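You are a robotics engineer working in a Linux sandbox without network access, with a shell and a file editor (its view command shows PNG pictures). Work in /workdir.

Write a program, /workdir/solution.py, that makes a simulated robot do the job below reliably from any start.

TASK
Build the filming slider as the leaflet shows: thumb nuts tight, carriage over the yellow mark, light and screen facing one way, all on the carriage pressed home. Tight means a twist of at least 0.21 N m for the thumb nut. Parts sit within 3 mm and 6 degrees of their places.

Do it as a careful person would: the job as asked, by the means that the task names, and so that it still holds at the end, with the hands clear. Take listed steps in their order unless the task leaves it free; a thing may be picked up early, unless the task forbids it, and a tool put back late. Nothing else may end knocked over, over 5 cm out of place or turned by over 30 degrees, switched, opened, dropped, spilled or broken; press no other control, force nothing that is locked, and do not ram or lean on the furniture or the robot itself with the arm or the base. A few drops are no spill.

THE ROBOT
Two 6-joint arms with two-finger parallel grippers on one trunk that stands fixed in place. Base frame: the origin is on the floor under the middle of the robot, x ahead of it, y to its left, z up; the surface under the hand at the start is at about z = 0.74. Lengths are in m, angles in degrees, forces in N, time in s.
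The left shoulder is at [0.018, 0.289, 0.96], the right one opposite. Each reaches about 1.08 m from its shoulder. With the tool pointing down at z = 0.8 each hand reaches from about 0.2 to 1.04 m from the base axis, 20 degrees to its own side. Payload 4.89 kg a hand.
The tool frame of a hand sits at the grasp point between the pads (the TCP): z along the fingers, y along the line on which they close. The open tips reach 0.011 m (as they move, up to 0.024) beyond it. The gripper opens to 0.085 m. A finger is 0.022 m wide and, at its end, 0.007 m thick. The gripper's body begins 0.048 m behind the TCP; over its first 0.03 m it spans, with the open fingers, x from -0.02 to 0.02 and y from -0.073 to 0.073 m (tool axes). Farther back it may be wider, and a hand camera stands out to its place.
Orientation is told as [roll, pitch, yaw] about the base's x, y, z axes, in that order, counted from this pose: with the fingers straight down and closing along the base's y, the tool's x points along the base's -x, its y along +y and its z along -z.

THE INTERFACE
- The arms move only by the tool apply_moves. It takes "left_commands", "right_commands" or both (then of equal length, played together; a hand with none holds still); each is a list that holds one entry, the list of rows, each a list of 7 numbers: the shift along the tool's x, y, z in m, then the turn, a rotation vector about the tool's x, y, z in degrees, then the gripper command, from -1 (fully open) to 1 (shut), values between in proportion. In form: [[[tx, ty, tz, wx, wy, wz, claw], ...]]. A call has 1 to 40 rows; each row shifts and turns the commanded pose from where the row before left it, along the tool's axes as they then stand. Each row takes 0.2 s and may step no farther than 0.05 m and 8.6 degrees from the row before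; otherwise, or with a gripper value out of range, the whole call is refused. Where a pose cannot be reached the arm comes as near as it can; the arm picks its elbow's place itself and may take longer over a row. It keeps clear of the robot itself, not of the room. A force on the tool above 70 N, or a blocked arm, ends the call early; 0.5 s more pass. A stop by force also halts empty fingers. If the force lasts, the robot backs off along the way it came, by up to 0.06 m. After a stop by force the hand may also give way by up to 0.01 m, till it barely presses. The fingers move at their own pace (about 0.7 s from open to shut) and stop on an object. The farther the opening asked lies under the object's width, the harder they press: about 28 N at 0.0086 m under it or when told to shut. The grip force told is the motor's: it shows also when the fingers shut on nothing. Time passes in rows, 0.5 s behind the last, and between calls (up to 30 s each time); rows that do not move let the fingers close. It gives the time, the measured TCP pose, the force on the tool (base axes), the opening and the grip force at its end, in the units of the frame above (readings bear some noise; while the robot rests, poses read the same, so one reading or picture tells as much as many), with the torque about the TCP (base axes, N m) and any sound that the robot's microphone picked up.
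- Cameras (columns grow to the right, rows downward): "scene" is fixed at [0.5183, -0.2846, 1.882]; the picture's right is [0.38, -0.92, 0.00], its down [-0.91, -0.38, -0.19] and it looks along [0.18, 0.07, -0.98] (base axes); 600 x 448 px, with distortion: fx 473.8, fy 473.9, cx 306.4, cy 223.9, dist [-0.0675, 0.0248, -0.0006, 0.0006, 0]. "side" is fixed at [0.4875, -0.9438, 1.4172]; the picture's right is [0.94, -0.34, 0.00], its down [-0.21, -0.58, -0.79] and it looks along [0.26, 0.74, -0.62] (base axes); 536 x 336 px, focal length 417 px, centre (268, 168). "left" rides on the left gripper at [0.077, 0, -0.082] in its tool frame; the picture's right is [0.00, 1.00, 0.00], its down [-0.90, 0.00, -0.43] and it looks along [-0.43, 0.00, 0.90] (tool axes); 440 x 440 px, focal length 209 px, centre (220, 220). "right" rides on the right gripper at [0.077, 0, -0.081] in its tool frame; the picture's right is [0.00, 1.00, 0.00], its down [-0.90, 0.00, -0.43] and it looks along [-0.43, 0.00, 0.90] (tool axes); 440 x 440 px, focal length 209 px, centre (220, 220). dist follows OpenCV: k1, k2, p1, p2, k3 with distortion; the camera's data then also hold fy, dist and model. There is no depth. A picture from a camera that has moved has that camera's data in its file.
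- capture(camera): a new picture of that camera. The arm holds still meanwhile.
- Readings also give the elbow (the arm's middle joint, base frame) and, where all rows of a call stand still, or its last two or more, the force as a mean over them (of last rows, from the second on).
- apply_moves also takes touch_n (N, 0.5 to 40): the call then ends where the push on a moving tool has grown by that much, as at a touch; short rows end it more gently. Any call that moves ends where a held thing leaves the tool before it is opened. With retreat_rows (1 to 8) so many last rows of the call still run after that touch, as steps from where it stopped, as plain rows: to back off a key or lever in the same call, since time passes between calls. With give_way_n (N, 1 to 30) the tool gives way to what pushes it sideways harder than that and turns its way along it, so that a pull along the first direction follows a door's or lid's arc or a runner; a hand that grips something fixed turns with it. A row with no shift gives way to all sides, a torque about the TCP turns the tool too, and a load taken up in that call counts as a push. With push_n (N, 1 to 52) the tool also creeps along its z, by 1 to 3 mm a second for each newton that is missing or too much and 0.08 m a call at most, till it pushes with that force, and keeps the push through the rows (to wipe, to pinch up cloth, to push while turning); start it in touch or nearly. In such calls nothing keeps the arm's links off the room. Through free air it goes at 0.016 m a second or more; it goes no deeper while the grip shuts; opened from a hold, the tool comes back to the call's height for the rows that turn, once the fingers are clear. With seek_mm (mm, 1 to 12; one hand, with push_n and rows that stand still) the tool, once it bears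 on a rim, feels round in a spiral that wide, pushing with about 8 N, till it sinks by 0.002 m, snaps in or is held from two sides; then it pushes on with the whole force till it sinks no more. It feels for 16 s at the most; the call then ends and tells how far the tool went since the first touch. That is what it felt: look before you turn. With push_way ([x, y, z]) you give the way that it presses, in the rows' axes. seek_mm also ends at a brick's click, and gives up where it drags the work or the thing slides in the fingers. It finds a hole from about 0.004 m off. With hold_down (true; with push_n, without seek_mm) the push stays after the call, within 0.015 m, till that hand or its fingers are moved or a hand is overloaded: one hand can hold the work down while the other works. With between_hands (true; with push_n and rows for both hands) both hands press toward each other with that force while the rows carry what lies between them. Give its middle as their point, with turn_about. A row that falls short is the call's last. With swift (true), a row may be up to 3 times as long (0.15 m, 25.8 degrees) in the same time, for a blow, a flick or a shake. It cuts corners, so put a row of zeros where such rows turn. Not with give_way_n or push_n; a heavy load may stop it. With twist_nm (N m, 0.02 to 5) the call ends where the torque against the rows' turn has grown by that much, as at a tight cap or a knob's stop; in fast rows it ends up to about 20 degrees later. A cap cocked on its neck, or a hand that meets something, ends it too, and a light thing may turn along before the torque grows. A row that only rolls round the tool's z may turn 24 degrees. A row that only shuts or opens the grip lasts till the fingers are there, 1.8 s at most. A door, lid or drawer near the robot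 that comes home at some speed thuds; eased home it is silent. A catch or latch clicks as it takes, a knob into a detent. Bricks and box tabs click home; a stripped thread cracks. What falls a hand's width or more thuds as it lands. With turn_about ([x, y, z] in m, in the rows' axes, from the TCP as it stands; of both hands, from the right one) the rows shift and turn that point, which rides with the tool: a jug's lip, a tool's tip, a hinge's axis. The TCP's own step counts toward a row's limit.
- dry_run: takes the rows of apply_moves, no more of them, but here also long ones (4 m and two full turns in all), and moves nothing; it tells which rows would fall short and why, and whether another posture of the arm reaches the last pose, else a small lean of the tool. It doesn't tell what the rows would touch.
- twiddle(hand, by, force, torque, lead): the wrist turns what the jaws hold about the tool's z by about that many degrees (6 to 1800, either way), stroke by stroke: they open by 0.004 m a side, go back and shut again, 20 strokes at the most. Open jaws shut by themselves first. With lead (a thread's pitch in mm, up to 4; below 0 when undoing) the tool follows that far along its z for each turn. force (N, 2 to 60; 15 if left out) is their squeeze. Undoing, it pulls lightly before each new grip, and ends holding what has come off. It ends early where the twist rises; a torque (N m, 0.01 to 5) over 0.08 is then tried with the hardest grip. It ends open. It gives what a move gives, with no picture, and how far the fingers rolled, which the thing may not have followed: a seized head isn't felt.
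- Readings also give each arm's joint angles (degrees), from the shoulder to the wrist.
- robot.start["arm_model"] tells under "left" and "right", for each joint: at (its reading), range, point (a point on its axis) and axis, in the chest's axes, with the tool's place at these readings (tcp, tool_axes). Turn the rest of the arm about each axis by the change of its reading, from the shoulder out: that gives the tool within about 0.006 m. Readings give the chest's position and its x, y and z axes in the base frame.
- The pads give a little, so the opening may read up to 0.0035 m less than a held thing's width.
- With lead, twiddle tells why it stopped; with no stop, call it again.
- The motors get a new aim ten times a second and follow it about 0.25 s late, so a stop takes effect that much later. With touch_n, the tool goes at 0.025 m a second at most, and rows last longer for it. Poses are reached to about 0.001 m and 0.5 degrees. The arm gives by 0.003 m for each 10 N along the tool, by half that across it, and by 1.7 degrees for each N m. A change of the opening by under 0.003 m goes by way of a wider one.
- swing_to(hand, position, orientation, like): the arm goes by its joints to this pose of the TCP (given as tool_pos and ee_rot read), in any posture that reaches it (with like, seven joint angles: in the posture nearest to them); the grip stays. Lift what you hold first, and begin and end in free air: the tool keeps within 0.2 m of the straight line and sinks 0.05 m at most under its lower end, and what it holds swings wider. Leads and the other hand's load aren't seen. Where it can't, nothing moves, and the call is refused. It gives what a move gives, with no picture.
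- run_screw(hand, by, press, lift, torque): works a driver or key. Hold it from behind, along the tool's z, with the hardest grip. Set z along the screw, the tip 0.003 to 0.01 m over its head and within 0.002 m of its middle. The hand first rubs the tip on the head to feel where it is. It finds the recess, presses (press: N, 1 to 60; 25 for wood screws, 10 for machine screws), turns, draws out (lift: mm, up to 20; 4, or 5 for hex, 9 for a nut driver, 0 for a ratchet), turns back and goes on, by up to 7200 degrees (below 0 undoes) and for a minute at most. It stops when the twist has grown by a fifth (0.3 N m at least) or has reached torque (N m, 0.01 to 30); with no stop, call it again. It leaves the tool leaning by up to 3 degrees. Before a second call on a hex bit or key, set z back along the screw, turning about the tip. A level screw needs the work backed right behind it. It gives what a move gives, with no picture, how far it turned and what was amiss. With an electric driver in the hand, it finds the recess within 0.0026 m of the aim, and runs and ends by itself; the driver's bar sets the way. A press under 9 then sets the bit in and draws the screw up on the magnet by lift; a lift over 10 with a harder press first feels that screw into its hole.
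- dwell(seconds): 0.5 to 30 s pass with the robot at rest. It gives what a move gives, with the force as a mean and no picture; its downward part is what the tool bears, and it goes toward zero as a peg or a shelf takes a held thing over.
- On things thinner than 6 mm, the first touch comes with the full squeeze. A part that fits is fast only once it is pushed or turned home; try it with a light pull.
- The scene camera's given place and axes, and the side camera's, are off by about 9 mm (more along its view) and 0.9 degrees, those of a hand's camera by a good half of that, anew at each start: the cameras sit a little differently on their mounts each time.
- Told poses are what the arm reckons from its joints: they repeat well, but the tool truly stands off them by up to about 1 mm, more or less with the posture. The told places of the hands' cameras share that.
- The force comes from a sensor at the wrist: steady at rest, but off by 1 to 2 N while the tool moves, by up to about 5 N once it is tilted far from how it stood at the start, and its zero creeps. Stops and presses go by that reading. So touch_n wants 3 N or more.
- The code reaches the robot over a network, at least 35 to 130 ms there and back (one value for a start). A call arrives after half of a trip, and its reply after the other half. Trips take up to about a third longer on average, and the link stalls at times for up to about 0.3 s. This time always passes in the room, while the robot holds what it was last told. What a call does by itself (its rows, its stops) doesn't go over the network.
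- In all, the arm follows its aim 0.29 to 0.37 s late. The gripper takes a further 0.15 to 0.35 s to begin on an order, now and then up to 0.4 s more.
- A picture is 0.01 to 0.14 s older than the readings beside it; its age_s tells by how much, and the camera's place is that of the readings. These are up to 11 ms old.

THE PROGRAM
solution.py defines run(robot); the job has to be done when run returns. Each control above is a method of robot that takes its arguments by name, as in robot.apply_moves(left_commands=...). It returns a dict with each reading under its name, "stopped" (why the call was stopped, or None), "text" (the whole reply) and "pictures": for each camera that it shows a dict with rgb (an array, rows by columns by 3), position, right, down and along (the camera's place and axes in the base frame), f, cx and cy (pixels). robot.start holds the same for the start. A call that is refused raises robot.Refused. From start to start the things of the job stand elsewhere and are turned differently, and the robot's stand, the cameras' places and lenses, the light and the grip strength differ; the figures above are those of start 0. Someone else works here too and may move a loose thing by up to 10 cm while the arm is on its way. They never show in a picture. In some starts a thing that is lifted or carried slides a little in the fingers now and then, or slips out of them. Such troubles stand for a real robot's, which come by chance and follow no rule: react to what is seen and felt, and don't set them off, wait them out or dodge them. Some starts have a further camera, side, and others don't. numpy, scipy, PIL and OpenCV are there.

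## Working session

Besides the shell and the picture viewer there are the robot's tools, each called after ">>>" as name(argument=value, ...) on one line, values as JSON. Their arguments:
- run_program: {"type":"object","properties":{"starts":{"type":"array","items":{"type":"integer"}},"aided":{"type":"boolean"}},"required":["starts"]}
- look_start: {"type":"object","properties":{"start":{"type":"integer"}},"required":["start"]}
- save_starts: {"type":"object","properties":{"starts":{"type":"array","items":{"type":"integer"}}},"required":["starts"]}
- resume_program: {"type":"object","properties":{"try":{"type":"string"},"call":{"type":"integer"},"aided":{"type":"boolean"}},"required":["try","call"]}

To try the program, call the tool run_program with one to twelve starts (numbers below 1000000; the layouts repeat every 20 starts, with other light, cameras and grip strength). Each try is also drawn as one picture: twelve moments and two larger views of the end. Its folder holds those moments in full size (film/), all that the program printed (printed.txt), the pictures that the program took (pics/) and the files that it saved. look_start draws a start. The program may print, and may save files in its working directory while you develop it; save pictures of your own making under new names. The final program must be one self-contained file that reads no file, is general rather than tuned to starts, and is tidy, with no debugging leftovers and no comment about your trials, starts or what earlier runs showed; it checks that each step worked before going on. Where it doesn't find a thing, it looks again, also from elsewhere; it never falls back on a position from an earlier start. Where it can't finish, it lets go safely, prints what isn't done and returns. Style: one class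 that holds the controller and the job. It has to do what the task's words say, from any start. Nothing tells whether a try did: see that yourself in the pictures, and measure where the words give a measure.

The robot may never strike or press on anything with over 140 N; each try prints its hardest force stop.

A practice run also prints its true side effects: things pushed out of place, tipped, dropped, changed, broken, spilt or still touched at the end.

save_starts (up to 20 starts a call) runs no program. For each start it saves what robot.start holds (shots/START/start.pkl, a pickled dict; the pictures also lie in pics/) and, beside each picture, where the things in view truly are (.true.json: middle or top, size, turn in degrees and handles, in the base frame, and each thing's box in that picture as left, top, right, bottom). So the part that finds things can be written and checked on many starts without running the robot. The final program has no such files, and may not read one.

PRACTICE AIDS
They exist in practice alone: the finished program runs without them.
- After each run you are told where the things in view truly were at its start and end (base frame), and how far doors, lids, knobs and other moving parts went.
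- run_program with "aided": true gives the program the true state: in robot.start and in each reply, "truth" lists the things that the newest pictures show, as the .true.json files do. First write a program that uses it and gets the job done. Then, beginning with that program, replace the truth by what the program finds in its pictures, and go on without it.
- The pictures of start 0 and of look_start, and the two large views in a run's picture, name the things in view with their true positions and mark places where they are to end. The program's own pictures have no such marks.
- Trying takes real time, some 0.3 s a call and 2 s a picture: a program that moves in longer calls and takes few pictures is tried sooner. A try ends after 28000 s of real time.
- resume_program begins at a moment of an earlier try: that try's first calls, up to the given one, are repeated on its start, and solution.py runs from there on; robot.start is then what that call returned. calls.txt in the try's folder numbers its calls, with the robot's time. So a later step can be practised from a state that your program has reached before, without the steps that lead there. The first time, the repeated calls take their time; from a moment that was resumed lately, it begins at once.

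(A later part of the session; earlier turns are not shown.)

```bash
cd /workdir && ls && cat mk.sh && wc -l src/* && cat src/a_geom.py src/b_kinds.py
```

```text
ba.py
base.py
col.py
dev.py
dev2.py
dev3.py
ex1.py
lay.py
meas.pkl
meas.py
mk.sh
mont.py
pics
rec.py
runs
shots
solution.py
src
start0
t1.py
t10.py
t11.py
t12.py
t13.py
t14.py
t15.py
t16.py
t17.py
t18.py
t19.py
t2.py
t3.py
t4.py
t5.py
t6.py
t7.py
t8.py
t9.py
v
cd /workdir
cat src/a_geom.py src/b_kinds.py src/c_vision.py src/d_class.py src/e_job.py > solution.py
python3 - "$@" >> solution.py <<'PY'
import sys,glob,pickle,base64
if len(sys.argv)>2:
    R=pickle.load(open(glob.glob('/workdir/runs/%s*'%sys.argv[1])[0]+'/record.pkl','rb'))
    print('RESUME = %r'%base64.b64encode(R['states'][int(sys.argv[2])]))
else: print('RESUME = None')
PY
cat src/z_dev.py >> solution.py
python3 -c "import ast;ast.parse(open('/workdir/solution.py').read())"
  193 src/a_geom.py
   88 src/b_kinds.py
  355 src/c_vision.py
  293 src/d_class.py
  284 src/e_job.py
   94 src/z_dev.py
    8 src/z_dev1.py
   28 src/z_exp.py
 1343 total
"""Builds the filming slider with two arms.

Every part is described by a few boxes and cylinders.  These shapes are fitted to the edges in the
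hand cameras' pictures: to calibrate the cameras, to find the parts on the table, to see how a part
sits in the fingers and to see where it has to go.  Parts are set down by touch, pressed or screwed
home, and looked at again before the next step.  Lengths are in metres unless a shape gives them in
millimetres; poses are 4 x 4 matrices in the base frame.
"""
from functools import lru_cache
from types import SimpleNamespace as Record

import cv2
import numpy as np
from numpy.linalg import inv, norm
from scipy.spatial.transform import Rotation

MM = 0.001
DEG = np.pi / 180
HANDS = ("left", "right")


# ------------------------------------------------------------------------------------ poses

def pose(x=0.0, y=0.0, z=0.0, yaw=0.0):
    """An upright pose, turned by yaw degrees about z."""
    return twist([x, y, z, 0, 0, yaw * DEG])


def twist(step):
    """The pose of a shift and a rotation vector."""
    T = np.eye(4)
    T[:3, :3] = cv2.Rodrigues(np.array(step[3:], float))[0]
    T[:3, 3] = step[:3]
    return T


def untwist(T):
    return np.r_[T[:3, 3], Rotation.from_matrix(T[:3, :3]).as_rotvec()]


def carry(T, points):
    return np.asarray(points) @ T[:3, :3].T + T[:3, 3]


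def shifted(T, x=0.0, y=0.0, z=0.0):
    """T moved along the base axes."""
    T = T.copy()
    T[:3, 3] += (x, y, z)
    return T


def yaw_of(T):
    return np.arctan2(T[1, 0], T[0, 0]) / DEG


def tilt_of(T):
    return np.arccos(np.clip(T[2, 2], -1, 1)) / DEG


def hand_pose(position, yaw=0.0, lean=0.0):
    """A tool pose with the fingers down, leaning by degrees away from the camera's side."""
    return pose(*position, yaw) @ twist([0, 0, 0, 0, (180 - lean) * DEG, 0])


def hand_angles(T):
    """The yaw and the lean of a tool pose."""
    return np.arctan2(-T[0, 1], T[1, 1]) / DEG, np.arctan2(-T[2, 0], -T[2, 2]) / DEG


def wrap(angle, period=360.0):
    return (angle + period / 2) % period - period / 2


# ----------------------------------------------------------------------------------- shapes

def box(length, width, low, high, x=0.0, y=0.0):
    """A box, given in millimetres, as its lowest and highest corner."""
    return MM * np.array([[x - length / 2, y - width / 2, low], [x + length / 2, y + width / 2, high]])


def rod(diameter, low, high, x=0.0, y=0.0, axis=2):
    """A cylinder along an axis, given in millimetres; x and y place it on the two following axes."""
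    order = [(axis + 1) % 3, (axis + 2) % 3, axis]
    return Record(r=diameter * MM / 2, low=low * MM, high=high * MM, at=MM * np.array([x, y]), order=order)


def rim(cylinder, height, count):
    """Points round a cylinder and the tangents there."""
    angle = (np.arange(count) + 0.5) * 2 * np.pi / count
    ring = np.c_[np.cos(angle), np.sin(angle)]
    points, tangents = np.zeros((2, count, 3))
    points[:, cylinder.order] = np.c_[cylinder.at + cylinder.r * ring, np.full(count, height)]
    tangents[:, cylinder.order[:2]] = np.c_[-ring[:, 1], ring[:, 0]]
    return points, tangents


def stroke(start, end):
    """Points along a straight edge and the tangents there."""
    length = norm(end - start)
    count = int(np.clip(length / 0.00153, 2, 12 + length / 0.0053))
    points = start + np.outer((np.arange(count) + 0.5) / count, end - start)
    return points, np.tile((end - start) / length, (count, 1))


def inside(shape, points, margin=0.0):
    """Which points lie in the shape, grown by the margin."""
    found = np.zeros(len(points), bool)
    for low, high in shape.boxes:
        found |= ((points > low - margin) & (points < high + margin)).all(1)
    for c in shape.rods:
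        q = points[:, c.order]
        found |= ((norm(q[:, :2] - c.at, axis=1) < c.r + margin)
                  & (q[:, 2] > c.low - margin) & (q[:, 2] < c.high + margin))
    return found


def make_shape(boxes=(), rods=(), holes=(), lines=()):
    """A union of boxes and cylinders with its edges; holes and lines are drawn on its surface."""
    shape = Record(boxes=list(boxes), rods=list(rods), hulls=[])
    edges = []
    probe = 0.00021
    for corners in boxes:
        shape.hulls.append(np.array([[x, y, z] for x in corners[:, 0] for y in corners[:, 1] for z in corners[:, 2]]))
        for axis in range(3):
            u, v = np.eye(3)[[(axis + 1) % 3, (axis + 2) % 3]]
            for i in (0, 1):
                for j in (0, 1):
                    start, end = (corners[i] * u + corners[j] * v + corners[k] * np.eye(3)[axis] for k in (0, 1))
                    points, tangents = stroke(start, end)
                    solid = sum(inside(shape, points + probe * (a * u + b * v)).astype(int)
                                for a in (-1, 1) for b in (-1, 1))
                    edges.append((points[solid % 2 == 1], tangents[solid % 2 == 1]))
    for c in rods:
        shape.hulls.append(np.vstack([rim(c, height, 16)[0] for height in (c.low, c.high)]))
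        edges += [rim(c, height, int(12 + c.r / 0.00053)) for height in (c.low, c.high)]
    edges += [rim(c, c.high, 20) for c in holes]
    edges += [stroke(MM * np.array(start, float), MM * np.array(end, float)) for start, end in lines]
    shape.points, shape.tangents = (np.vstack(column) for column in zip(*edges))
    corners = np.vstack(shape.hulls or [shape.points])
    shape.low, shape.high = corners.min(0), corners.max(0)
    shape.middle = (shape.low + shape.high) / 2
    shape.radius = norm(shape.high - shape.middle)
    flanks = [stroke(*ends)[0] for c in rods for ends in zip(rim(c, c.low, 8)[0], rim(c, c.high, 8)[0])]
    shape.probes = np.vstack([shape.points[::3], corners] + [points[::2] for points in flanks])
    return shape


def hides(shape, points, eye, margin=-0.00015):
    """Which points the shape, grown by the margin, hides from the eye."""
    ray = eye - points
    ray[np.abs(ray) < 1e-9] = 1e-9
    hidden = np.zeros(len(points), bool)
    for low, high in shape.boxes:
        a, b = (low - margin - points) / ray, (high + margin - points) / ray
        hidden |= np.maximum(np.minimum(a, b).max(1), 0) < np.minimum(np.maximum(a, b).min(1), 1)
    for c in shape.rods:
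        q, d = points[:, c.order], ray[:, c.order]
        offset = q[:, :2] - c.at
        square = (d[:, :2] ** 2).sum(1)
        nearest = -(offset * d[:, :2]).sum(1) / square
        half = np.sqrt(np.maximum(nearest ** 2 - ((offset ** 2).sum(1) - (c.r + margin) ** 2) / square, 0))
        a, b = (c.low - margin - q[:, 2]) / d[:, 2], (c.high + margin - q[:, 2]) / d[:, 2]
        enter = np.maximum(np.maximum(nearest - half, np.minimum(a, b)), 0)
        hidden |= enter < np.minimum(np.minimum(nearest + half, np.maximum(a, b)), 1)
    return hidden


def edges_from(shape, eye):
    """The shape's edges, with the flanks of its cylinders as the eye sees them."""
    edges = [(shape.points, shape.tangents)]
    for c in shape.rods:
        offset = eye[c.order[:2]] - c.at
        if norm(offset) > 1.2 * c.r:
            for side in (-1, 1):
                angle = np.arctan2(offset[1], offset[0]) + side * np.arccos(c.r / norm(offset))
                ends = np.zeros((2, 3))
                ends[:, c.order[:2]] = c.at + c.r * np.array([np.cos(angle), np.sin(angle)])
                ends[:, c.order[2]] = c.low, c.high
                edges.append(stroke(*ends))
    return (np.vstack(column) for column in zip(*edges))


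def touching(shape, T, other, other_T, margin):
    """Whether two shapes come within the margin of each other."""
    for a, b, relative in ((shape, other, inv(other_T) @ T), (other, shape, inv(T) @ other_T)):
        middle = carry(relative, a.middle)
        if norm(middle - np.clip(middle, b.low, b.high)) > a.radius + 2 * margin:
            return False
        points = carry(relative, a.probes)
        points = points[((points > b.low - margin) & (points < b.high + margin)).all(1)]
        if len(points) and inside(b, points, margin).any():
            return True
    return False


# ------------------------------------------------------------------------------------ the kit

def kind(colour, period, grips=(), **geometry):
    """A kind of thing.  Its origin is the middle of its underside and x runs along the slider.

    period is the turn after which it looks the same (0 if it is round).
    """
    return Record(colour=colour, period=period, grips=grips, shape=make_shape(**geometry))


def pinch(yaw, width, tip, aside=0, lean=0):
    """A grip: the tool's yaw and lean against the thing; in millimetres the width there, the height of
    the fingertips and their offset toward the camera."""
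    return Record(yaw=yaw, width=width * MM, tip=tip * MM, aside=aside * MM, lean=lean)


SIDES = (-1, 1)
KINDS = {
    "bed": kind("plain", 180,
                boxes=[box(356, 109.4, 3.5, 12.2)] + [box(2.6, 90, 12.2, 14.8, x=137.3 * s) for s in SIDES]
                + [box(6, 12, 12.2, 34, x=174.3 * s, y=28 * t) for s in SIDES for t in SIDES],
                rods=[rod(5.3, 12.2, 60.3, x=155 * s) for s in SIDES],
                lines=[((4 * s, -54, 12.3), (4 * s, 54, 12.3)) for s in SIDES]),
    "saddle": kind("blue", 180, [pinch(90, 30, 6)],
                   boxes=[box(30, 90.4, 0, 12), box(30, 40, 12, 19.8)]
                   + [box(30, 8.4, 12, 19.4, y=41 * s) for s in SIDES],
                   holes=[rod(7.4, 0, 19.8)]),
    "rail": kind("plain", 180, [pinch(0, 15, 2.5)], rods=[rod(14.4, -169, 169, y=7.5, axis=0)]),
    "clamp": kind("red", 180, [pinch(90, 30, 2.5)],
                  boxes=[box(30, 90, 4, 12.2), box(30, 39, 0, 4)] + [box(30, 8.2, 0, 4, y=40.9 * s) for s in SIDES],
                  holes=[rod(7.4, 0, 12.2)]),
    "nut": kind("plain", 0, [pinch(0, 27.5, 5)], rods=[rod(27.5, 0, 16.6)], holes=[rod(6.3, 0, 16.6)]),
    "carriage": kind("plain", 180, [pinch(0, 20, 19.5), pinch(90, 32, 19.5)],
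                     boxes=[box(95.4, 91.4, 8.6, 17.5), box(31.8, 20, 17.5, 28.8), box(95.4, 40, 0, 8.6)]
                     + [box(95.4, 9, 0, 8.6, y=41.2 * s) for s in SIDES]),
    "riser": kind("red", 180, [pinch(0, 36, 6), pinch(90, 50, 6)], boxes=[box(49.7, 36, 0, 23.5), box(31.8, 19.8, 23.5, 35)]),
    "cradle": kind("plain", 180, [pinch(0, 36, 3, 9, -8)],
                   boxes=[box(49.6, 35.6, 0, 13), box(175.5, 23.6, 13, 19)]
                   + [box(13, 23.6, 19, 92, x=81.25 * s) for s in SIDES]
                   + [box(8.25, 7.3, 19, 46.5, x=70.625 * s, y=8.15 * t) for s in SIDES for t in SIDES],
                   rods=[rod(7.6, 92, 101.5, x=81 * s) for s in SIDES]),
    "phone": kind("plain", 360, [pinch(0, 8, 48)], boxes=[box(146, 7.8, 0, 70.4)]),
    "bar": kind("blue", 360, [pinch(0, 24, 2)],
                boxes=[box(179.8, 23.9, 0, 11), box(18, 10.3, 11, 22.2, x=-35)], rods=[rod(8.6, 11, 23, x=35)],
                holes=[rod(9, 0, 11, x=81 * s) for s in SIDES]),
    "light": kind("plain", 360, [pinch(0, 22, 28), pinch(90, 56, 28)], boxes=[box(31.5, 26, 0, 13), box(55.4, 21.4, 13, 52)]),
    "microphone": kind("plain", 0, [pinch(0, 18, 31)], rods=[rod(27.8, 0, 25.2), rod(17.9, 25.2, 55)]),
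    "windscreen": kind("orange", 0, [pinch(0, 34, 14)], rods=[rod(33.8, 0, 39)]),
    "rack": kind(None, 180, boxes=[box(200, 14, 0, 4)] + [box(20, 68, 0, 12, x=107 * s) for s in SIDES]),
    "stand": kind(None, 180, boxes=[box(85, 21, 0, 19.2, y=14.6 * s) for s in SIDES]),
    "leaflet": kind("paper", 360, boxes=[box(426, 307, -4, 0, y=153.5)]),
    "prop": kind(None, 360, boxes=[box(426, 180 - 25 * k, 0, 44 * k, y=90 + 12.5 * k) for k in range(1, 7)]),
}
LEAFLET_SLOPE = twist([0, 0, 0, 60 * DEG, 0, 0])
PALE_SIDE = {"phone": 1, "light": -1}
HOLDER_HEIGHT = {"rail": 0.004, "phone": 0.004}


def fingertip(opening):
    """How far the fingertips reach beyond the TCP at an opening."""
    return 0.024 - 0.06 + np.sqrt(0.06 ** 2 - (opening / 2 - 0.005) ** 2)


@lru_cache(maxsize=None)
def gripper_shape(opening_mm):
    """The fingers and the palm in the tool's frame."""
    half, tip = opening_mm / 2, fingertip(opening_mm * MM) / MM
    boxes = [box(44, 76, -92, -64), box(36, 40, -64, -51)]
    for near, far, width, low, high in ((half, half + 7.5, 22, tip - 38, tip),
                                        (half + 7.5, half + 14, 15, tip - 38, tip - 6),
                                        (half, half + 18, 28, tip - 50, tip - 36),
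                                        (half + 18, half + 30, 28, tip - 56, tip - 41),
                                        (0.7 * half + 2, 0.65 * half + 46, 39, -60, tip - 50),
                                        (0.3 * half + 4, 0.27 * half + 62, 39, -92, -60)):
        boxes += [box(width, far - near, low, high, y=s * (near + far) / 2) for s in SIDES]
    return make_shape(boxes)


HAND_BODY = make_shape([box(32, 26, -113, -81, x=82), box(26, 32, -118, -81, x=-41), box(36, 12, -122, -102, x=50)],
                       [rod(76, -200, -92)])
FINGER_LINES = (((11, 49.2, 7), (11, 49.2, -22)), ((11, 44.1, 7), (11, 44.1, -22)), ((11, 44, 7.6), (11, 48.5, 7.6)),
                ((7, 42.3, 10), (-7, 42.3, 10)), ((-11, 42.6, 6), (-11, 42.6, -20)),
                ((11, 44.6, -26.5), (11, 48.8, -26.5)))
FINGER_EDGES = make_shape(lines=[np.array(line) * (1, s, 1) for line in FINGER_LINES for s in SIDES])
CAMERA_AT = np.array([0.0769, 0, -0.0815])
SIGHT = np.array([-0.37, 0, 0.93])
```

```bash
cd /workdir && cat src/c_vision.py
```

```text
# ----------------------------------------------------------------------------------- pictures

def ramp(value, zero, one):
    return np.clip((value - zero) / (one - zero), 0, 1)


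def project(view, points):
    """Pixels and depths of points in the base frame."""
    q = carry(inv(view.camera), points)
    depth = np.maximum(q[..., 2:], 0.005)
    return view.centre + view.f * q[..., :2] / depth, q[..., 2]


def on_plane(view, pixels, height):
    """Where the rays through pixels meet a level plane."""
    pixels = np.asarray(pixels, float)
    ray = np.concatenate([(pixels - view.centre) / view.f, np.ones_like(pixels[..., :1])], -1) @ view.camera[:3, :3].T
    return view.camera[:3, 3] + ray * (height - view.camera[2, 3]) / np.minimum(ray[..., 2:], -1e-3)


def silhouette(view, shape, T, size=None, origin=(0, 0)):
    """The mask of a shape in a view, or in a window of it."""
    mask = np.zeros(view.rgb.shape[:2] if size is None else size, np.uint8)
    for hull in shape.hulls:
        pixels, depth = project(view, carry(T, hull))
        if depth.min() > 0.005:
            corners = cv2.convexHull(np.round((pixels - origin) * 8).astype(np.int32))
            cv2.fillConvexPoly(mask, corners, 255, cv2.LINE_8, 3)
    return mask > 0


def grow(mask, pixels):
    return cv2.dilate(mask.astype(np.uint8), cv2.getStructuringElement(cv2.MORPH_ELLIPSE, (2 * pixels + 1,) * 2)) > 0


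def edge_channels(rgb):
    """Brightness and two colour differences, in which edges are sought."""
    level = 60 * (rgb.astype(np.float32) / 90) ** 1.5
    red, green, blue = cv2.split(level)
    return cv2.merge([(red + green + blue) / 3, 0.7 * (red - blue), 0.7 * (green - (red + blue) / 2)])


def tints(rgb):
    """Red against green, green against blue and the brightness, all as logarithms."""
    red, green, blue = cv2.split(np.log(cv2.GaussianBlur(rgb.astype(np.float32), (0, 0), 0.6) + 8))
    return np.dstack([red - green, green - blue, green])


def table_tint(tint, mask):
    """The tint of the table: the commonest warm colour among the masked pixels."""
    pixels = tint[mask][::3]
    warm = pixels[(pixels[:, 1] > 0.12) & (pixels[:, 1] < 0.55) & (np.abs(pixels[:, 0] - 0.15) < 0.3)]
    if len(warm) < 300:
        return None
    middle = np.median(warm, 0)
    for spread in (0.08, 0.05, 0.03):
        near = warm[norm((warm - middle) * (1, 1, 0.15), axis=1) < spread]
        middle = near.mean(0) if len(near) else middle
    return middle


def colour_maps(tint):
    """How surely each pixel has each colour, from its tint against the table's."""
    red, yellow, bright = np.moveaxis(tint, 2, 0)
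    blue = ramp(red, -0.25, -0.5) * ramp(yellow, -0.2, -0.4)
    grey = ramp(red + yellow, -0.08, -0.26)
    dark = ramp(bright, -0.5, -0.9) * ramp(red, 0.12, 0.04)
    return {"blue": blue,
            "red": ramp(red, 0.25, 0.65) * ramp(yellow, 0.45, 0.25),
            "orange": ramp(red, 0.12, 0.28) * ramp(yellow, 0.25, 0.5),
            "yellow": ramp(red, 0.25, 0.15) * ramp(yellow, 0.15, 0.4),
            "plain": np.maximum(grey, dark) * (1 - blue),
            "pale": ramp(bright, -0.6, -0.3),
            "paper": ramp(red + yellow, -0.1, -0.22) * ramp(bright, 0.0, 0.2) * (1 - blue)}


def visible_edges(view, thing, things):
    """The thing's edge points that the view shows: in the base frame, as pixels, and their normals."""
    eye = view.camera[:3, 3]
    local_eye = carry(inv(thing.pose), eye)
    points, tangents = edges_from(thing.shape, local_eye)
    seen = ~hides(thing.shape, points, local_eye)
    points, tangents = carry(thing.pose, points[seen]), tangents[seen] @ thing.pose[:3, :3].T
    pixels, depth = project(view, points)
    along = project(view, points + 1e-4 * tangents)[0] - pixels
    length = norm(along, axis=1)
    seen = ((depth > 0.02) & (pixels > 4).all(1) & (pixels < np.array(view.rgb.shape[1::-1]) - 5).all(1)
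            & (length * depth > 0.25e-4 * view.f))
    blockers = [] if thing.shape is FINGER_EDGES else [(view.gripper, view.tool, 0.0008)]
    blockers += [(other.shape, other.pose, -0.0002) for other in things if other is not thing]
    for shape, T, margin in blockers:
        ray, middle = points[seen] - eye, carry(T, shape.middle) - eye
        if (norm(np.cross(ray, middle), axis=1) < shape.radius * norm(ray, axis=1)).any():
            seen[seen] = ~hides(shape, carry(inv(T), points[seen]), carry(inv(T), eye), margin)
    along = along[seen] / length[seen, None]
    return points[seen], pixels[seen], np.c_[-along[:, 1], along[:, 0]]


def nearest_edges(view, pixels, normals, reach):
    """How far along each normal the picture has an edge, and how surely."""
    steps = np.arange(-reach - 1, reach + 1.01, 0.5)
    profile = 0
    for aside in (-1, 0, 1):
        at = (pixels + aside * normals[:, ::-1] * (-1, 1))[:, None] + steps[:, None] * normals[:, None]
        profile = profile + cv2.remap(view.channels, at.astype(np.float32), None, cv2.INTER_CUBIC,
                                      borderMode=cv2.BORDER_REPLICATE) / 3
    slope, steps = norm(profile[:, 2:] - profile[:, :-2], axis=2), steps[1:-1]
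    peak = (slope[:, 1:-1] >= slope[:, 2:]) & (slope[:, 1:-1] > slope[:, :-2])
    merit = peak * np.minimum(slope[:, 1:-1], 25) * np.exp(-0.5 * (steps[1:-1] / (0.6 * reach)) ** 2)
    best, rows = merit.argmax(1) + 1, np.arange(len(pixels))
    before, top, after = slope[rows, best - 1], slope[rows, best], slope[rows, best + 1]
    offset = steps[best] + 0.5 * np.clip(0.5 * (before - after) / np.minimum(before - 2 * top + after, -1e-6), -1, 1)
    return offset, ramp(top, 2, 12) * (merit.max(1) > 0)


def edge_terms(view, thing, things, reach):
    """For each visible edge point: its place, pixels gained per metre moved, pixels to go, and its weight."""
    points, pixels, normals = visible_edges(view, thing, things)
    offset, sure = nearest_edges(view, pixels, normals, reach) if len(points) else np.zeros((2, 0))
    q = carry(inv(view.camera), points)
    pull = view.f / q[:, 2:] * np.c_[normals, -(normals * q[:, :2]).sum(1) / q[:, 2]]
    weight = sure / (1 + (offset / (0.3 * reach)) ** 2) ** 2 / 1.2 ** 2
    return points, pull @ view.camera[:3, :3].T, offset, weight


def leverage(frame, points, pull):
    """Pixels gained by each shift and turn along a frame's axes."""
    local = pull @ frame[:3, :3]
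    return np.c_[local, np.cross(carry(inv(frame), points), local)]


def best_step(terms, sigma, total):
    """The weighted least-squares step for (jacobian, offset, weight) terms, held back by the expected errors."""
    jacobian, offset, weight = (np.concatenate(column) for column in zip(*terms))
    jacobian = jacobian * sigma
    normal = jacobian.T @ (jacobian * weight[:, None]) + np.eye(len(sigma))
    return sigma * np.linalg.solve(normal, jacobian.T @ (weight * offset) - total / sigma)


def fit(views, things, others, shift, turn, frame=None, reaches=(5, 4, 3, 2, 2)):
    """Moves things as one till their edges lie on those of the views; the others may hide them.

    shift and turn are the expected errors, in millimetres and degrees, along the frame's axes.
    """
    frame = pose(*things[0].pose[:3, 3]) if frame is None else frame
    sigma = np.maximum(np.r_[np.broadcast_to(shift, 3) * MM, np.broadcast_to(turn, 3) * DEG], 1e-8)
    total = np.zeros(6)
    for reach in reaches:
        terms = [edge_terms(view, thing, others, reach) for view in views for thing in things]
        step = best_step([(leverage(frame, *term[:2]), *term[2:]) for term in terms], sigma, total)
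        total += step
        motion = frame @ twist(step) @ inv(frame)
        frame = motion @ frame
        for thing in things:
            thing.pose = motion @ thing.pose


def rough_mount(views):
    """A camera's shift from its told place, judged by the fingertips, which stand still in its pictures."""
    view = views[0]
    picture = cv2.GaussianBlur(np.median([each.channels[..., 0] for each in views], 0), (0, 0), 1.2)
    strength = np.sqrt(np.hypot(*np.gradient(picture)))
    shifts = MM * np.mgrid[-16:17, -16:17, -26:27:2].reshape(3, -1).T
    q = carry(inv(view.told) @ view.tool, FINGER_EDGES.points) - shifts[:, None]
    pixels = np.clip(np.round(view.centre + view.f * q[..., :2] / q[..., 2:]), 0, min(picture.shape) - 1).astype(int)
    return pose(*shifts[strength[pixels[..., 1], pixels[..., 0]].sum(1).argmax()])


def fit_mounts(views, bed, mounts, reaches):
    """Fits the cameras' places on the hands and the bed's pose to the edges of the bed and the open fingers."""
    sigma = np.r_[np.tile([0.005] * 3 + [0.7 * DEG] * 3, 2), 0.008, 0.008, 0.002, 1e-8, 1e-8, 2 * DEG]
    for reach in reaches:
        terms = []
        for view in views:
            for thing in (bed, Record(shape=FINGER_EDGES, pose=view.tool)):
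                points, pull, offset, weight = edge_terms(view, thing, [], reach)
                jacobian = np.zeros((len(points), 3, 6))
                jacobian[:, HANDS.index(view.hand)] = -leverage(view.camera, points, pull)
                jacobian[:, 2] = leverage(bed.pose, points, pull) * (thing is bed)
                terms.append((jacobian.reshape(-1, 18), offset, weight))
        steps = [twist(step) for step in best_step(terms, sigma, np.zeros(18)).reshape(3, 6)]
        bed.pose = bed.pose @ steps[2]
        for hand, step in zip(HANDS, steps):
            mounts[hand] = mounts[hand] @ step
        for view in views:
            view.camera = view.told @ mounts[view.hand]


def edge_match(view, thing, things):
    """The share of the thing's visible edge points that lie on an edge of the picture, and their count."""
    points, pixels, normals = visible_edges(view, thing, things)
    if len(points) < 4:
        return 0.0, len(points)
    offset, sure = nearest_edges(view, pixels, normals, 2)
    return float(np.mean(ramp(sure, 0, 0.5) * ramp(np.abs(offset), 1.3, 0.6))), len(points)


def agreement(views, thing, things):
    """The share of the thing's edge points in all the views that lie on an edge."""
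    shares, counts = np.transpose([edge_match(view, thing, things) for view in views])
    return shares @ counts / (counts.sum() + 5)


def best_fit(views, thing, things, kicks, shift, turn, frame=None, reaches=(5, 4, 3, 2, 2)):
    """Fits a thing from its pose and from poses kicked along the frame's axes; keeps the best and gives its agreement."""
    frame = pose(*carry(thing.pose, thing.shape.middle), yaw_of(thing.pose)) if frame is None else frame
    start, best = thing.pose, (-1.0, thing.pose)
    for kick in [np.zeros(6), *kicks]:
        thing.pose = frame @ twist(kick) @ inv(frame) @ start
        fit(views, [thing], things, shift, turn, frame, reaches)
        score = agreement(views, thing, things)
        if score > best[0] + 0.01:
            best = (score, thing.pose)
        if score > 0.9:
            break
    thing.pose = best[1]
    return best[0]


def traced(view, thing, things):
    """A shape that consists of the thing's edges just where the view shows them."""
    points, pixels, normals = visible_edges(view, thing, things)
    offset, sure = nearest_edges(view, pixels, normals, 3)
    across = view.camera[:3, :2]
    points = points + (normals * (offset * project(view, points)[1] / view.f)[:, None]) @ across.T
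    shape = Record(**{**vars(thing.shape), "boxes": [], "rods": []})
    shape.points = carry(inv(thing.pose), points[sure > 0.5])
    shape.tangents = (normals[sure > 0.5, ::-1] * (1, -1)) @ across.T @ thing.pose[:3, :3]
    return shape


def colour_of(view, thing):
    if thing.name == "bed":
        return np.maximum(view.colours["plain"], view.colours["yellow"])
    return view.colours[thing.colour]


def colour_match(view, thing, things=()):
    """How well the thing's colour fills its silhouette and ends there, and the share of it in view."""
    mask = silhouette(view, thing.shape, thing.pose)
    pixels = project(view, carry(thing.pose, np.vstack(thing.shape.hulls)))[0]
    if mask.sum() < 20:
        return 0.0, 0.0
    usable = view.open.copy()
    for other in things:
        if other is not thing and norm(other.pose[:3, 3] - thing.pose[:3, 3]) < 0.4:
            usable &= ~grow(silhouette(view, other.shape, other.pose), 1)
    framed = np.prod(np.ptp(np.clip(pixels, 0, mask.shape[::-1]), axis=0) / np.ptp(pixels, axis=0))
    inner, outer = mask & usable, grow(mask, 2 + int(0.1 * mask.sum() ** 0.5)) & ~mask & usable
    if inner.sum() < 20 or outer.sum() < 10:
        return 0.0, 0.0
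    colour = colour_of(view, thing)
    return float(colour[inner].mean() - colour[outer].mean()), float(framed * inner.sum() / mask.sum())


def best_match(view, thing, colour, seed, yaws, slack, rest):
    """The best pose near a seed point among some yaws, found by sliding the silhouette over a colour map."""
    best = (-1.0, None)
    for yaw in yaws:
        T = pose(yaw=yaw) @ rest
        T = shifted(T, *(seed[:2] - carry(T, thing.shape.middle)[:2]))
        pixels, depth = project(view, carry(T, np.vstack(thing.shape.hulls)))
        if depth.min() < 0.02 or np.ptp(pixels, axis=0).max() > 900:
            continue
        origin = np.floor(pixels.min(0)).astype(int) - 8
        size = np.ceil(pixels.max(0)).astype(int) + 8 - origin
        mask = silhouette(view, thing.shape, T, tuple(size[::-1]), origin)
        ring = grow(mask, min(2 + int(0.1 * mask.sum() ** 0.5), 7)) & ~mask
        template = (mask / mask.sum() - ring / ring.sum()).astype(np.float32)
        window = cv2.warpAffine(colour, np.float32([[1, 0, slack - origin[0]], [0, 1, slack - origin[1]]]),
                                tuple(int(n) for n in size + 2 * slack), flags=cv2.INTER_NEAREST)
        _, score, _, at = cv2.minMaxLoc(cv2.matchTemplate(window, template, cv2.TM_CCORR))
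        if score > best[0]:
            middle = carry(T, thing.shape.middle)
            moved = on_plane(view, project(view, middle)[0] + at - slack, middle[2])
            best = (score, shifted(T, *(moved - middle)))
    return best


def candidates(view, thing, rest, ignore=()):
    """Poses at which the view may show the thing, lying as rest tells; ignore lists known things."""
    usable = view.open.copy()
    for other in ignore:
        usable &= ~grow(silhouette(view, other.shape, other.pose), 2)
    colour = colour_of(view, thing)
    signed = ((colour - 0.5) * usable).astype(np.float32)
    height = carry(rest, thing.shape.middle)[2]
    extent = np.sort(thing.shape.high - thing.shape.low)
    blobs = cv2.morphologyEx(((colour > 0.5) & usable).astype(np.uint8), cv2.MORPH_CLOSE, np.ones((3, 3), np.uint8))
    _, _, stats, centres = cv2.connectedComponentsWithStats(blobs)
    period = thing.period if tilt_of(rest) < 1 else 360
    turn = np.clip(0.3 / thing.shape.radius, 3, 15)
    found = []
    for (_, _, width, tall, area), centre in zip(stats[1:], centres[1:]):
        seed = on_plane(view, centre, height)
        scale = view.f / max(project(view, seed)[1], 0.01)
        if scale < 250 or not 0.2 * extent[2] * extent[0] < area / scale ** 2 < 3 * extent[2] * extent[1] + 0.04:
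            continue
        slack = int(max(6, (max(width, tall) - 0.6 * extent[2] * scale) / 2))
        score, T = best_match(view, thing, signed, seed, np.arange(0, period or 1, 2 * turn), slack, rest)
        if score > 0.25:
            first = yaw_of(T @ inv(rest))
            yaws = first + turn * np.array([-1, -0.5, 0, 0.5, 1]) if period else [0]
            score, T = best_match(view, thing, signed, carry(T, thing.shape.middle), yaws, 6, rest)
            if score > 0.4:
                found.append((score, T))
    return sorted(found, key=lambda pair: -pair[0])


def new_thing(name, T=None):
    k = KINDS[name]
    return Record(name=name, shape=k.shape, colour=k.colour, period=k.period, pose=T, support=None, place=None)


def leaflet_pose(views, bed):
    """Where the leaflet leans behind the bed: its border is paper, and what lies round it is not."""
    border = np.vstack([np.linspace((-200, 0), (200, 0), 15)] + [np.linspace((213 * s, 10), (213 * s, 130), 7)
                                                                  for s in SIDES])
    inward = np.array([(0, 7)] * 15 + [(-7 * s, 0) for s in SIDES for _ in range(7)])
    points = carry(LEAFLET_SLOPE, MM * np.c_[np.vstack([border + inward, border - inward]), np.zeros(2 * len(border))])
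    shifts = MM * np.mgrid[-240:241:8, 100:361:7, 0:1].reshape(3, -1).T
    best = (-np.inf, None)
    for yaw in range(-20, 21, 2):
        score = 0
        for view in views:
            paper = np.where(view.open, view.colours["paper"], np.nan).astype(np.float32)
            pixels = project(view, carry(bed.pose, carry(pose(yaw=yaw), points) + shifts[:, None]))[0]
            seen = cv2.remap(paper, pixels.astype(np.float32), None, cv2.INTER_NEAREST, borderValue=np.nan)
            score = score + np.nansum(seen[:, :len(border)] - seen[:, len(border):], 1)
        best = max(best, (score.max(), bed.pose @ pose(*shifts[score.argmax()], yaw)), key=lambda pair: pair[0])
    return best


def facing(views, thing, things):
    """Above 0 if the views show the thing's pale face where its pose has it, below 0 if on the other side."""
    low, high = thing.shape.boxes[-1]
    vote = 0.0
    for view in views:
        eye = view.camera[:3, 3]
        side = np.sign(carry(inv(thing.pose), eye)[1])
        points = carry(thing.pose, [[x * high[0], side * high[1], low[2] + z * (high[2] - low[2])]
                                    for x in np.linspace(-0.5, 0.5, 5) for z in (0.45, 0.6, 0.75)])
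        sight = eye - points.mean(0)
        square = abs(sight @ thing.pose[:3, 1]) / norm(sight)
        pixels = np.round(project(view, points)[0]).astype(int)
        seen = (pixels >= 0).all(1) & (pixels < view.open.shape[::-1]).all(1)
        for other in things:
            if other is not thing:
                seen &= ~hides(other.shape, carry(inv(other.pose), points), carry(inv(other.pose), eye))
        column, row = pixels[seen].T
        pale = (2 * view.colours["pale"][row, column] - 1) * view.open[row, column]
        vote += ramp(square, 0.2, 0.5) * side * PALE_SIDE[thing.name] * pale.sum() / len(points)
    return vote
```

```bash
cd /workdir && cat src/d_class.py
```

```text
# ------------------------------------------------------------------------------------ the job

SIDE = {"left": 1, "right": -1}
FULL_OPENING = 0.085
GAP = 0.011
KIT = ("rail", "rail", "cradle", "phone", "carriage", "bar", "saddle", "saddle", "clamp", "clamp", "riser",
       "windscreen", "light", "microphone", "nut", "nut")
# The leaflet's steps: the part, what it goes on, where on that, and how far it slides on; in millimetres.
STEPS = (("saddle", "bed", (155, 0, 12.2), 48), ("saddle", "bed", (-155, 0, 12.2), 48),
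         ("rail", "bed", (0, 28, 24.2), 10), ("rail", "bed", (0, -28, 24.2), 10),
         ("clamp", "bed", (-155, 0, 35), 25.3), ("clamp", "bed", (155, 0, 35), 25.3),
         ("nut", "bed", (-155, 0, 47), 13.3), ("nut", "bed", (155, 0, 47), 13.3),
         ("carriage", "bed", (0, 0, 30.6), 8.6), ("riser", "carriage", (0, 0, 17.9), 11.2),
         ("cradle", "riser", (0, 0, 24.1), 11.4), ("phone", "cradle", (0, 0, 19), 82.5),
         ("bar", "cradle", (0, 0, 92), 9.5), ("light", "bar", (-35, 0, 11), 11.2),
         ("microphone", "bar", (35, 0, 11), 12), ("windscreen", "microphone", (0, 0, 26), 29))


class Trouble(Exception):
    """A step did not work."""


class SliderBuilder:
    """Drives the two arms and builds the slider."""

    def __init__(self, robot):
        self.robot = robot
        self.state = dict(robot.start)
        self.sounds = []
        self.trim = {hand: np.zeros(3) for hand in HANDS}
        self.arms = {hand: self.measure_arm(robot.start, hand) for hand in HANDS}
        self.claw = {hand: -1.0 for hand in HANDS}
        self.mounts = {hand: np.eye(4) for hand in HANDS}
        self.tint = {hand: None for hand in HANDS}
        self.held = {hand: None for hand in HANDS}
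        self.table = 0.74
        self.things = []
        self.bed = new_thing("bed")
        self.built = [self.bed]

    # ---- readings and plain moves

    def act(self, control, **arguments):
        """Uses one of the robot's controls and keeps its readings."""
        reply = getattr(self.robot, control)(**arguments)
        self.state.update(reply)
        self.sounds += str(reply.get("heard", "")).replace(",", " ").split()
        self.follow()
        return reply

    def follow(self):
        """Lets held things follow their hands."""
        for hand, held in self.held.items():
            if held:
                held.thing.pose = self.tool(hand) @ held.seat

    def tool(self, hand):
        T = np.eye(4)
        T[:3, :3] = Rotation.from_euler("xyz", self.state[hand + "_ee_rot"], degrees=True).as_matrix() * (-1, 1, -1)
        T[:3, 3] = self.state[hand + "_tool_pos"] + self.trim[hand]
        return T

    def opening(self, hand):
        return float(np.clip(self.state[hand + "_grip_width"], 0, FULL_OPENING))

    def rows(self, hand, poses, step):
        """Rows that lead from the present pose through the given ones."""
        rows, here = [], self.tool(hand)
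        for goal in poses:
            turn = untwist(inv(here) @ goal)[3:]
            shift = goal[:3, 3] - here[:3, 3]
            count = int(max(1, np.ceil(norm(shift) / step), np.ceil(norm(turn) / (8.5 * DEG))))
            for k in range(count):
                axes = here[:3, :3] @ twist(np.r_[0, 0, 0, turn * k / count])[:3, :3]
                rows.append([*map(float, np.r_[shift @ axes, turn / DEG] / count), self.claw[hand]])
            here = goal
        return rows

    def still(self, hand, count):
        return [[0.0] * 6 + [self.claw[hand]]] * count

    def play(self, hand, rows, **options):
        """Runs rows and tells why they were stopped, if they were."""
        for first in range(0, len(rows), 40):
            if self.act("apply_moves", **{hand + "_commands": [rows[first:first + 40]]}, **options)["stopped"]:
                break
        return self.state["stopped"]

    def move(self, hand, *poses, step=0.03, rest=0, **options):
        return self.play(hand, self.rows(hand, poses, step) + self.still(hand, rest), **options)

    def set_opening(self, hand, opening):
        self.claw[hand] = float(np.clip(1 - 2 * opening / FULL_OPENING, -1, 1))

    def grip(self, hand, opening):
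        """Brings the fingers to an opening, or as far as they get."""
        self.set_opening(hand, opening)
        self.play(hand, self.still(hand, 2))

    # ---- reach and room

    @staticmethod
    def measure_arm(start, hand):
        """The shoulder's place and the links' lengths, from the arm's model."""
        model = start["arm_model"][hand]
        base, _, _, elbow, wrist, hinge, flange = np.array(model["point"])
        across = np.array(model["axis"][1])
        centre = flange + np.dot(hinge - flange, model["axis"][6]) * np.array(model["axis"][6])

        def length(link):
            return norm(link - across * (link @ across))

        return Record(shoulder=base + start["chest position"], upper=length(elbow - base), fore=length(wrist - elbow),
                      offset=abs((hinge - base) @ across), wrist=norm(centre - hinge),
                      hand=norm(centre - model["tcp"]))

    def posture(self, hand, T):
        """For a tool pose: the reach left, the last joint's angle, and points along wrist and forearm."""
        arm = self.arms[hand]
        centre = T[:3, 3] - arm.hand * T[:3, 2]
        out = centre - arm.shoulder
        heading = np.arctan2(out[1], out[0]) + SIDE[hand] * np.arcsin(min(arm.offset / norm(out[:2]), 1))
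        across = np.array([-np.sin(heading), np.cos(heading), 0])
        ahead = np.cross(T[:3, 2], across)
        ahead /= norm(ahead)
        hinge = centre - arm.wrist * ahead
        wrist = hinge + SIDE[hand] * arm.offset * across
        span = norm(wrist - arm.shoulder)
        along = (wrist - arm.shoulder) / span
        part = (span ** 2 + arm.upper ** 2 - arm.fore ** 2) / (2 * span)
        elbow = arm.shoulder + part * along + np.sqrt(max(arm.upper ** 2 - part ** 2, 0)) * np.cross(along, across)
        roll = np.arccos(np.clip(-T[:3, 0] @ ahead, -1, 1)) / DEG
        links = np.vstack([np.linspace(centre, hinge, 3), np.linspace(hinge, wrist, 3), np.linspace(wrist, elbow, 7)])
        return Record(spare=arm.upper + arm.fore - span, roll=roll, links=links, heading=heading / DEG)

    def reaches(self, hand, T, spare=0.008):
        posture = self.posture(hand, T)
        return posture.spare > spare and posture.roll < 155

    def drawn_in(self, hand, T):
        """T, brought toward the shoulder till the arm reaches it."""
        inward = (self.arms[hand].shoulder - T[:3, 3])[:2]
        for _ in range(80):
            if self.posture(hand, T).spare > 0.008:
                break
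            T = shifted(T, *(0.005 * inward / norm(inward)))
        return T

    def clear(self, hand, T, opening, margin, skip=(), load=None):
        """Whether hand, wrist and load keep the margin from all known things but those to skip."""
        links = self.posture(hand, T).links
        bodies = [(gripper_shape(2 * int(np.ceil(opening / 0.002))), T, 0), (HAND_BODY, T, 0.005)]
        if load:
            bodies.append((load.thing.shape, T @ load.seat, 0))
        for thing in self.things:
            if any(thing is other for other in skip) or (load and thing is load.thing):
                continue
            room = margin + (0.008 if thing.name in ("leaflet", "prop") else 0)
            if any(touching(shape, at, thing.shape, thing.pose, room + more) for shape, at, more in bodies):
                return False
            local = carry(inv(thing.pose), links)
            if norm(local - np.clip(local, thing.shape.low, thing.shape.high), axis=1).min() < 0.068 + room:
                return False
        return True

    def crossing(self, hand, start, goal):
        """Poses between two, turning the wrist the way that its joint allows."""
        ends = []
        for T in (start, goal):
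            yaw, lean = hand_angles(T)
            heading = self.posture(hand, T).heading
            ends.append(np.r_[T[:3, 3], heading + wrap(yaw - heading), lean])
        change = ends[1] - ends[0]
        count = int(np.ceil(max(norm(change[:3]) / 0.02, norm(change[3:]) / 4.1, 0.1)))
        return [hand_pose(q[:3], *q[3:]) for q in np.linspace(*ends, count + 1)]

    def route(self, hand, goal):
        """Three clear legs to the goal: up, across and down."""
        start, load = self.tool(hand), self.held[hand]
        opening = max(self.opening(hand), FULL_OPENING * (1 - self.claw[hand]) / 2)
        lowest = max(start[2, 3], goal[2, 3])
        for margin in (0.022, 0.008):
            for height in lowest + np.arange(0, 0.32, 0.02):
                up, over = (self.drawn_in(hand, shifted(T, z=height - T[2, 3])) for T in (start, goal))
                legs = [self.crossing(hand, *ends) for ends in ((start, up), (up, over), (over, goal))]
                if all(self.clear(hand, T, opening, room, load=load)
                       for leg, room in zip((legs[1], legs[0][2:], legs[2][:-1]), (margin, 0, 0)) for T in leg):
                    return legs
        raise Trouble("no clear way for the %s hand" % hand)

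    def travel(self, hand, goal):
        """Takes a hand through free air to a pose, with the other one out of its way."""
        other = HANDS[hand == "left"]
        if norm(self.tool(other)[:3, 3] - self.home(other)[:3, 3]) > 0.03:
            self.fly(other, self.home(other))
        self.fly(hand, goal)

    def home(self, hand):
        return hand_pose([0.42, 0.66 * SIDE[hand], self.table + 0.3])

    def fly(self, hand, goal):
        poses = []
        for leg in self.route(hand, goal):
            if norm(untwist(inv(leg[0]) @ leg[-1])) > 0.002:
                poses += leg[2:-1:2] + [leg[-1]] * 2
        stop = self.move(hand, *poses, goal, step=0.045)
        if stop:
            raise Trouble("the %s arm was stopped on its way: %s" % (hand, stop))
        error = untwist(inv(self.tool(hand)) @ goal)
        if norm(error[:3]) > 0.01 or norm(error[3:]) > 3 * DEG:
            raise Trouble("the %s arm did not get there" % hand)

    # ---- looking

    def look(self, hand):
        """A picture from a hand's camera, with all that is needed to measure in it."""
        picture = self.act("capture", camera=hand)["pictures"][hand]
        told = np.eye(4)
        told[:3, :3] = Rotation.from_matrix(np.array([picture[k] for k in ("right", "down", "along")]).T).as_matrix()
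        told[:3, 3] = picture["position"]
        self.trim[hand] = self.trim[hand] + told[:3, 3] - carry(self.tool(hand), CAMERA_AT)
        self.follow()
        rgb = np.asarray(picture["rgb"])
        view = Record(hand=hand, told=told, camera=told @ self.mounts[hand], rgb=rgb, channels=edge_channels(rgb),
                      f=picture["f"], centre=np.array([picture["cx"], picture["cy"]]) - 0.5,
                      tool=self.tool(hand), gripper=gripper_shape(round(self.opening(hand) / MM)))
        view.open = ~grow(silhouette(view, view.gripper, view.tool), 6)
        tint = tints(rgb)
        table = table_tint(tint, view.open)
        if table is not None:
            self.tint[hand] = table
        if self.tint[hand] is None:
            raise Trouble("the %s camera does not show the table" % hand)
        view.colours = colour_maps(tint - self.tint[hand])
        return view

    def viewpoint(self, hand, target, distance, yaw, lean=0):
        """A pose that the hand can take to see a point from about that distance and side."""
        for further in (0, 0.04, 0.08, 0.14):
            for turn, more in ((0, 0), (0, 12), (0, 24), (0.5, 12), (0.5, 24), (1, 24), (1, 36), (1, 48)):
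                heading = self.posture(hand, hand_pose(target)).heading
                T = hand_pose([0, 0, 0], yaw + turn * wrap(heading - yaw), lean + more)
                T = shifted(T, *(target - carry(T, CAMERA_AT + (distance + further) * SIGHT)))
                if self.reaches(hand, T) and self.clear(hand, T, FULL_OPENING, 0.022):
                    return T
        raise Trouble("the %s hand cannot look there" % hand)

    def look_at(self, hand, target, distance, yaw, lean=0, look=True):
        self.set_opening(hand, FULL_OPENING)
        self.travel(hand, self.viewpoint(hand, np.asarray(target), distance, yaw, lean))
        return self.look(hand) if look else None

    def rating(self, views, thing):
        """How well the views that show the thing's place bear it out."""
        total = weight = 0
        for view in views:
            colour, share = colour_match(view, thing, self.things)
            if share > 0.4:
                total += share * max(colour, 0) * edge_match(view, thing, self.things)[0]
                weight += share
        return total / (weight + 0.3)

    def settle(self, views, thing, kick=0.0):
        """Fits a thing that lies on a level surface, also from poses that far off."""
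        turn = kick / thing.shape.radius
        kicks = [s * np.array([x, y, 0, 0, 0, z]) for s in SIDES if kick
                 for x, y, z in ((kick, 0, 0), (0, kick, 0), (0, 0, turn), (0, kick / 2, turn), (0, kick / 2, -turn))]
        return best_fit(views, thing, self.things, kicks, (5, 5, 0), (0, 0, 6 if thing.period else 0))

    def recognise(self, views, thing, rests=None):
        """Looks for a thing anywhere in the views, puts it at its best pose and gives its rating."""
        rests = rests or [pose(z=self.table + HOLDER_HEIGHT.get(thing.name, 0))]
        others = [other for other in self.things if other is not thing]
        found = [pair for view in views for rest in rests for pair in candidates(view, thing, rest, others)]
        best, tried = (0.0, thing.pose), []
        for _, T in sorted(found, key=lambda pair: -pair[0]):
            apart = [untwist(inv(earlier) @ T) for earlier in tried]
            if len(tried) >= 8 or any(norm(d[:3]) + thing.shape.radius * norm(d[3:]) < 0.004 for d in apart):
                continue
            tried.append(T)
            for flip in (0, 180) if thing.period == 360 else (0,):
                middle = pose(*carry(T, thing.shape.middle))
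                thing.pose = middle @ pose(yaw=flip) @ inv(middle) @ T
                self.settle(views, thing)
                best = max(best, (self.rating(views, thing), thing.pose), key=lambda pair: pair[0])
        thing.pose = best[1]
        if not best[0]:
            return 0.0
        self.settle(views, thing, 0.005)
        return self.rating(views, thing)
```

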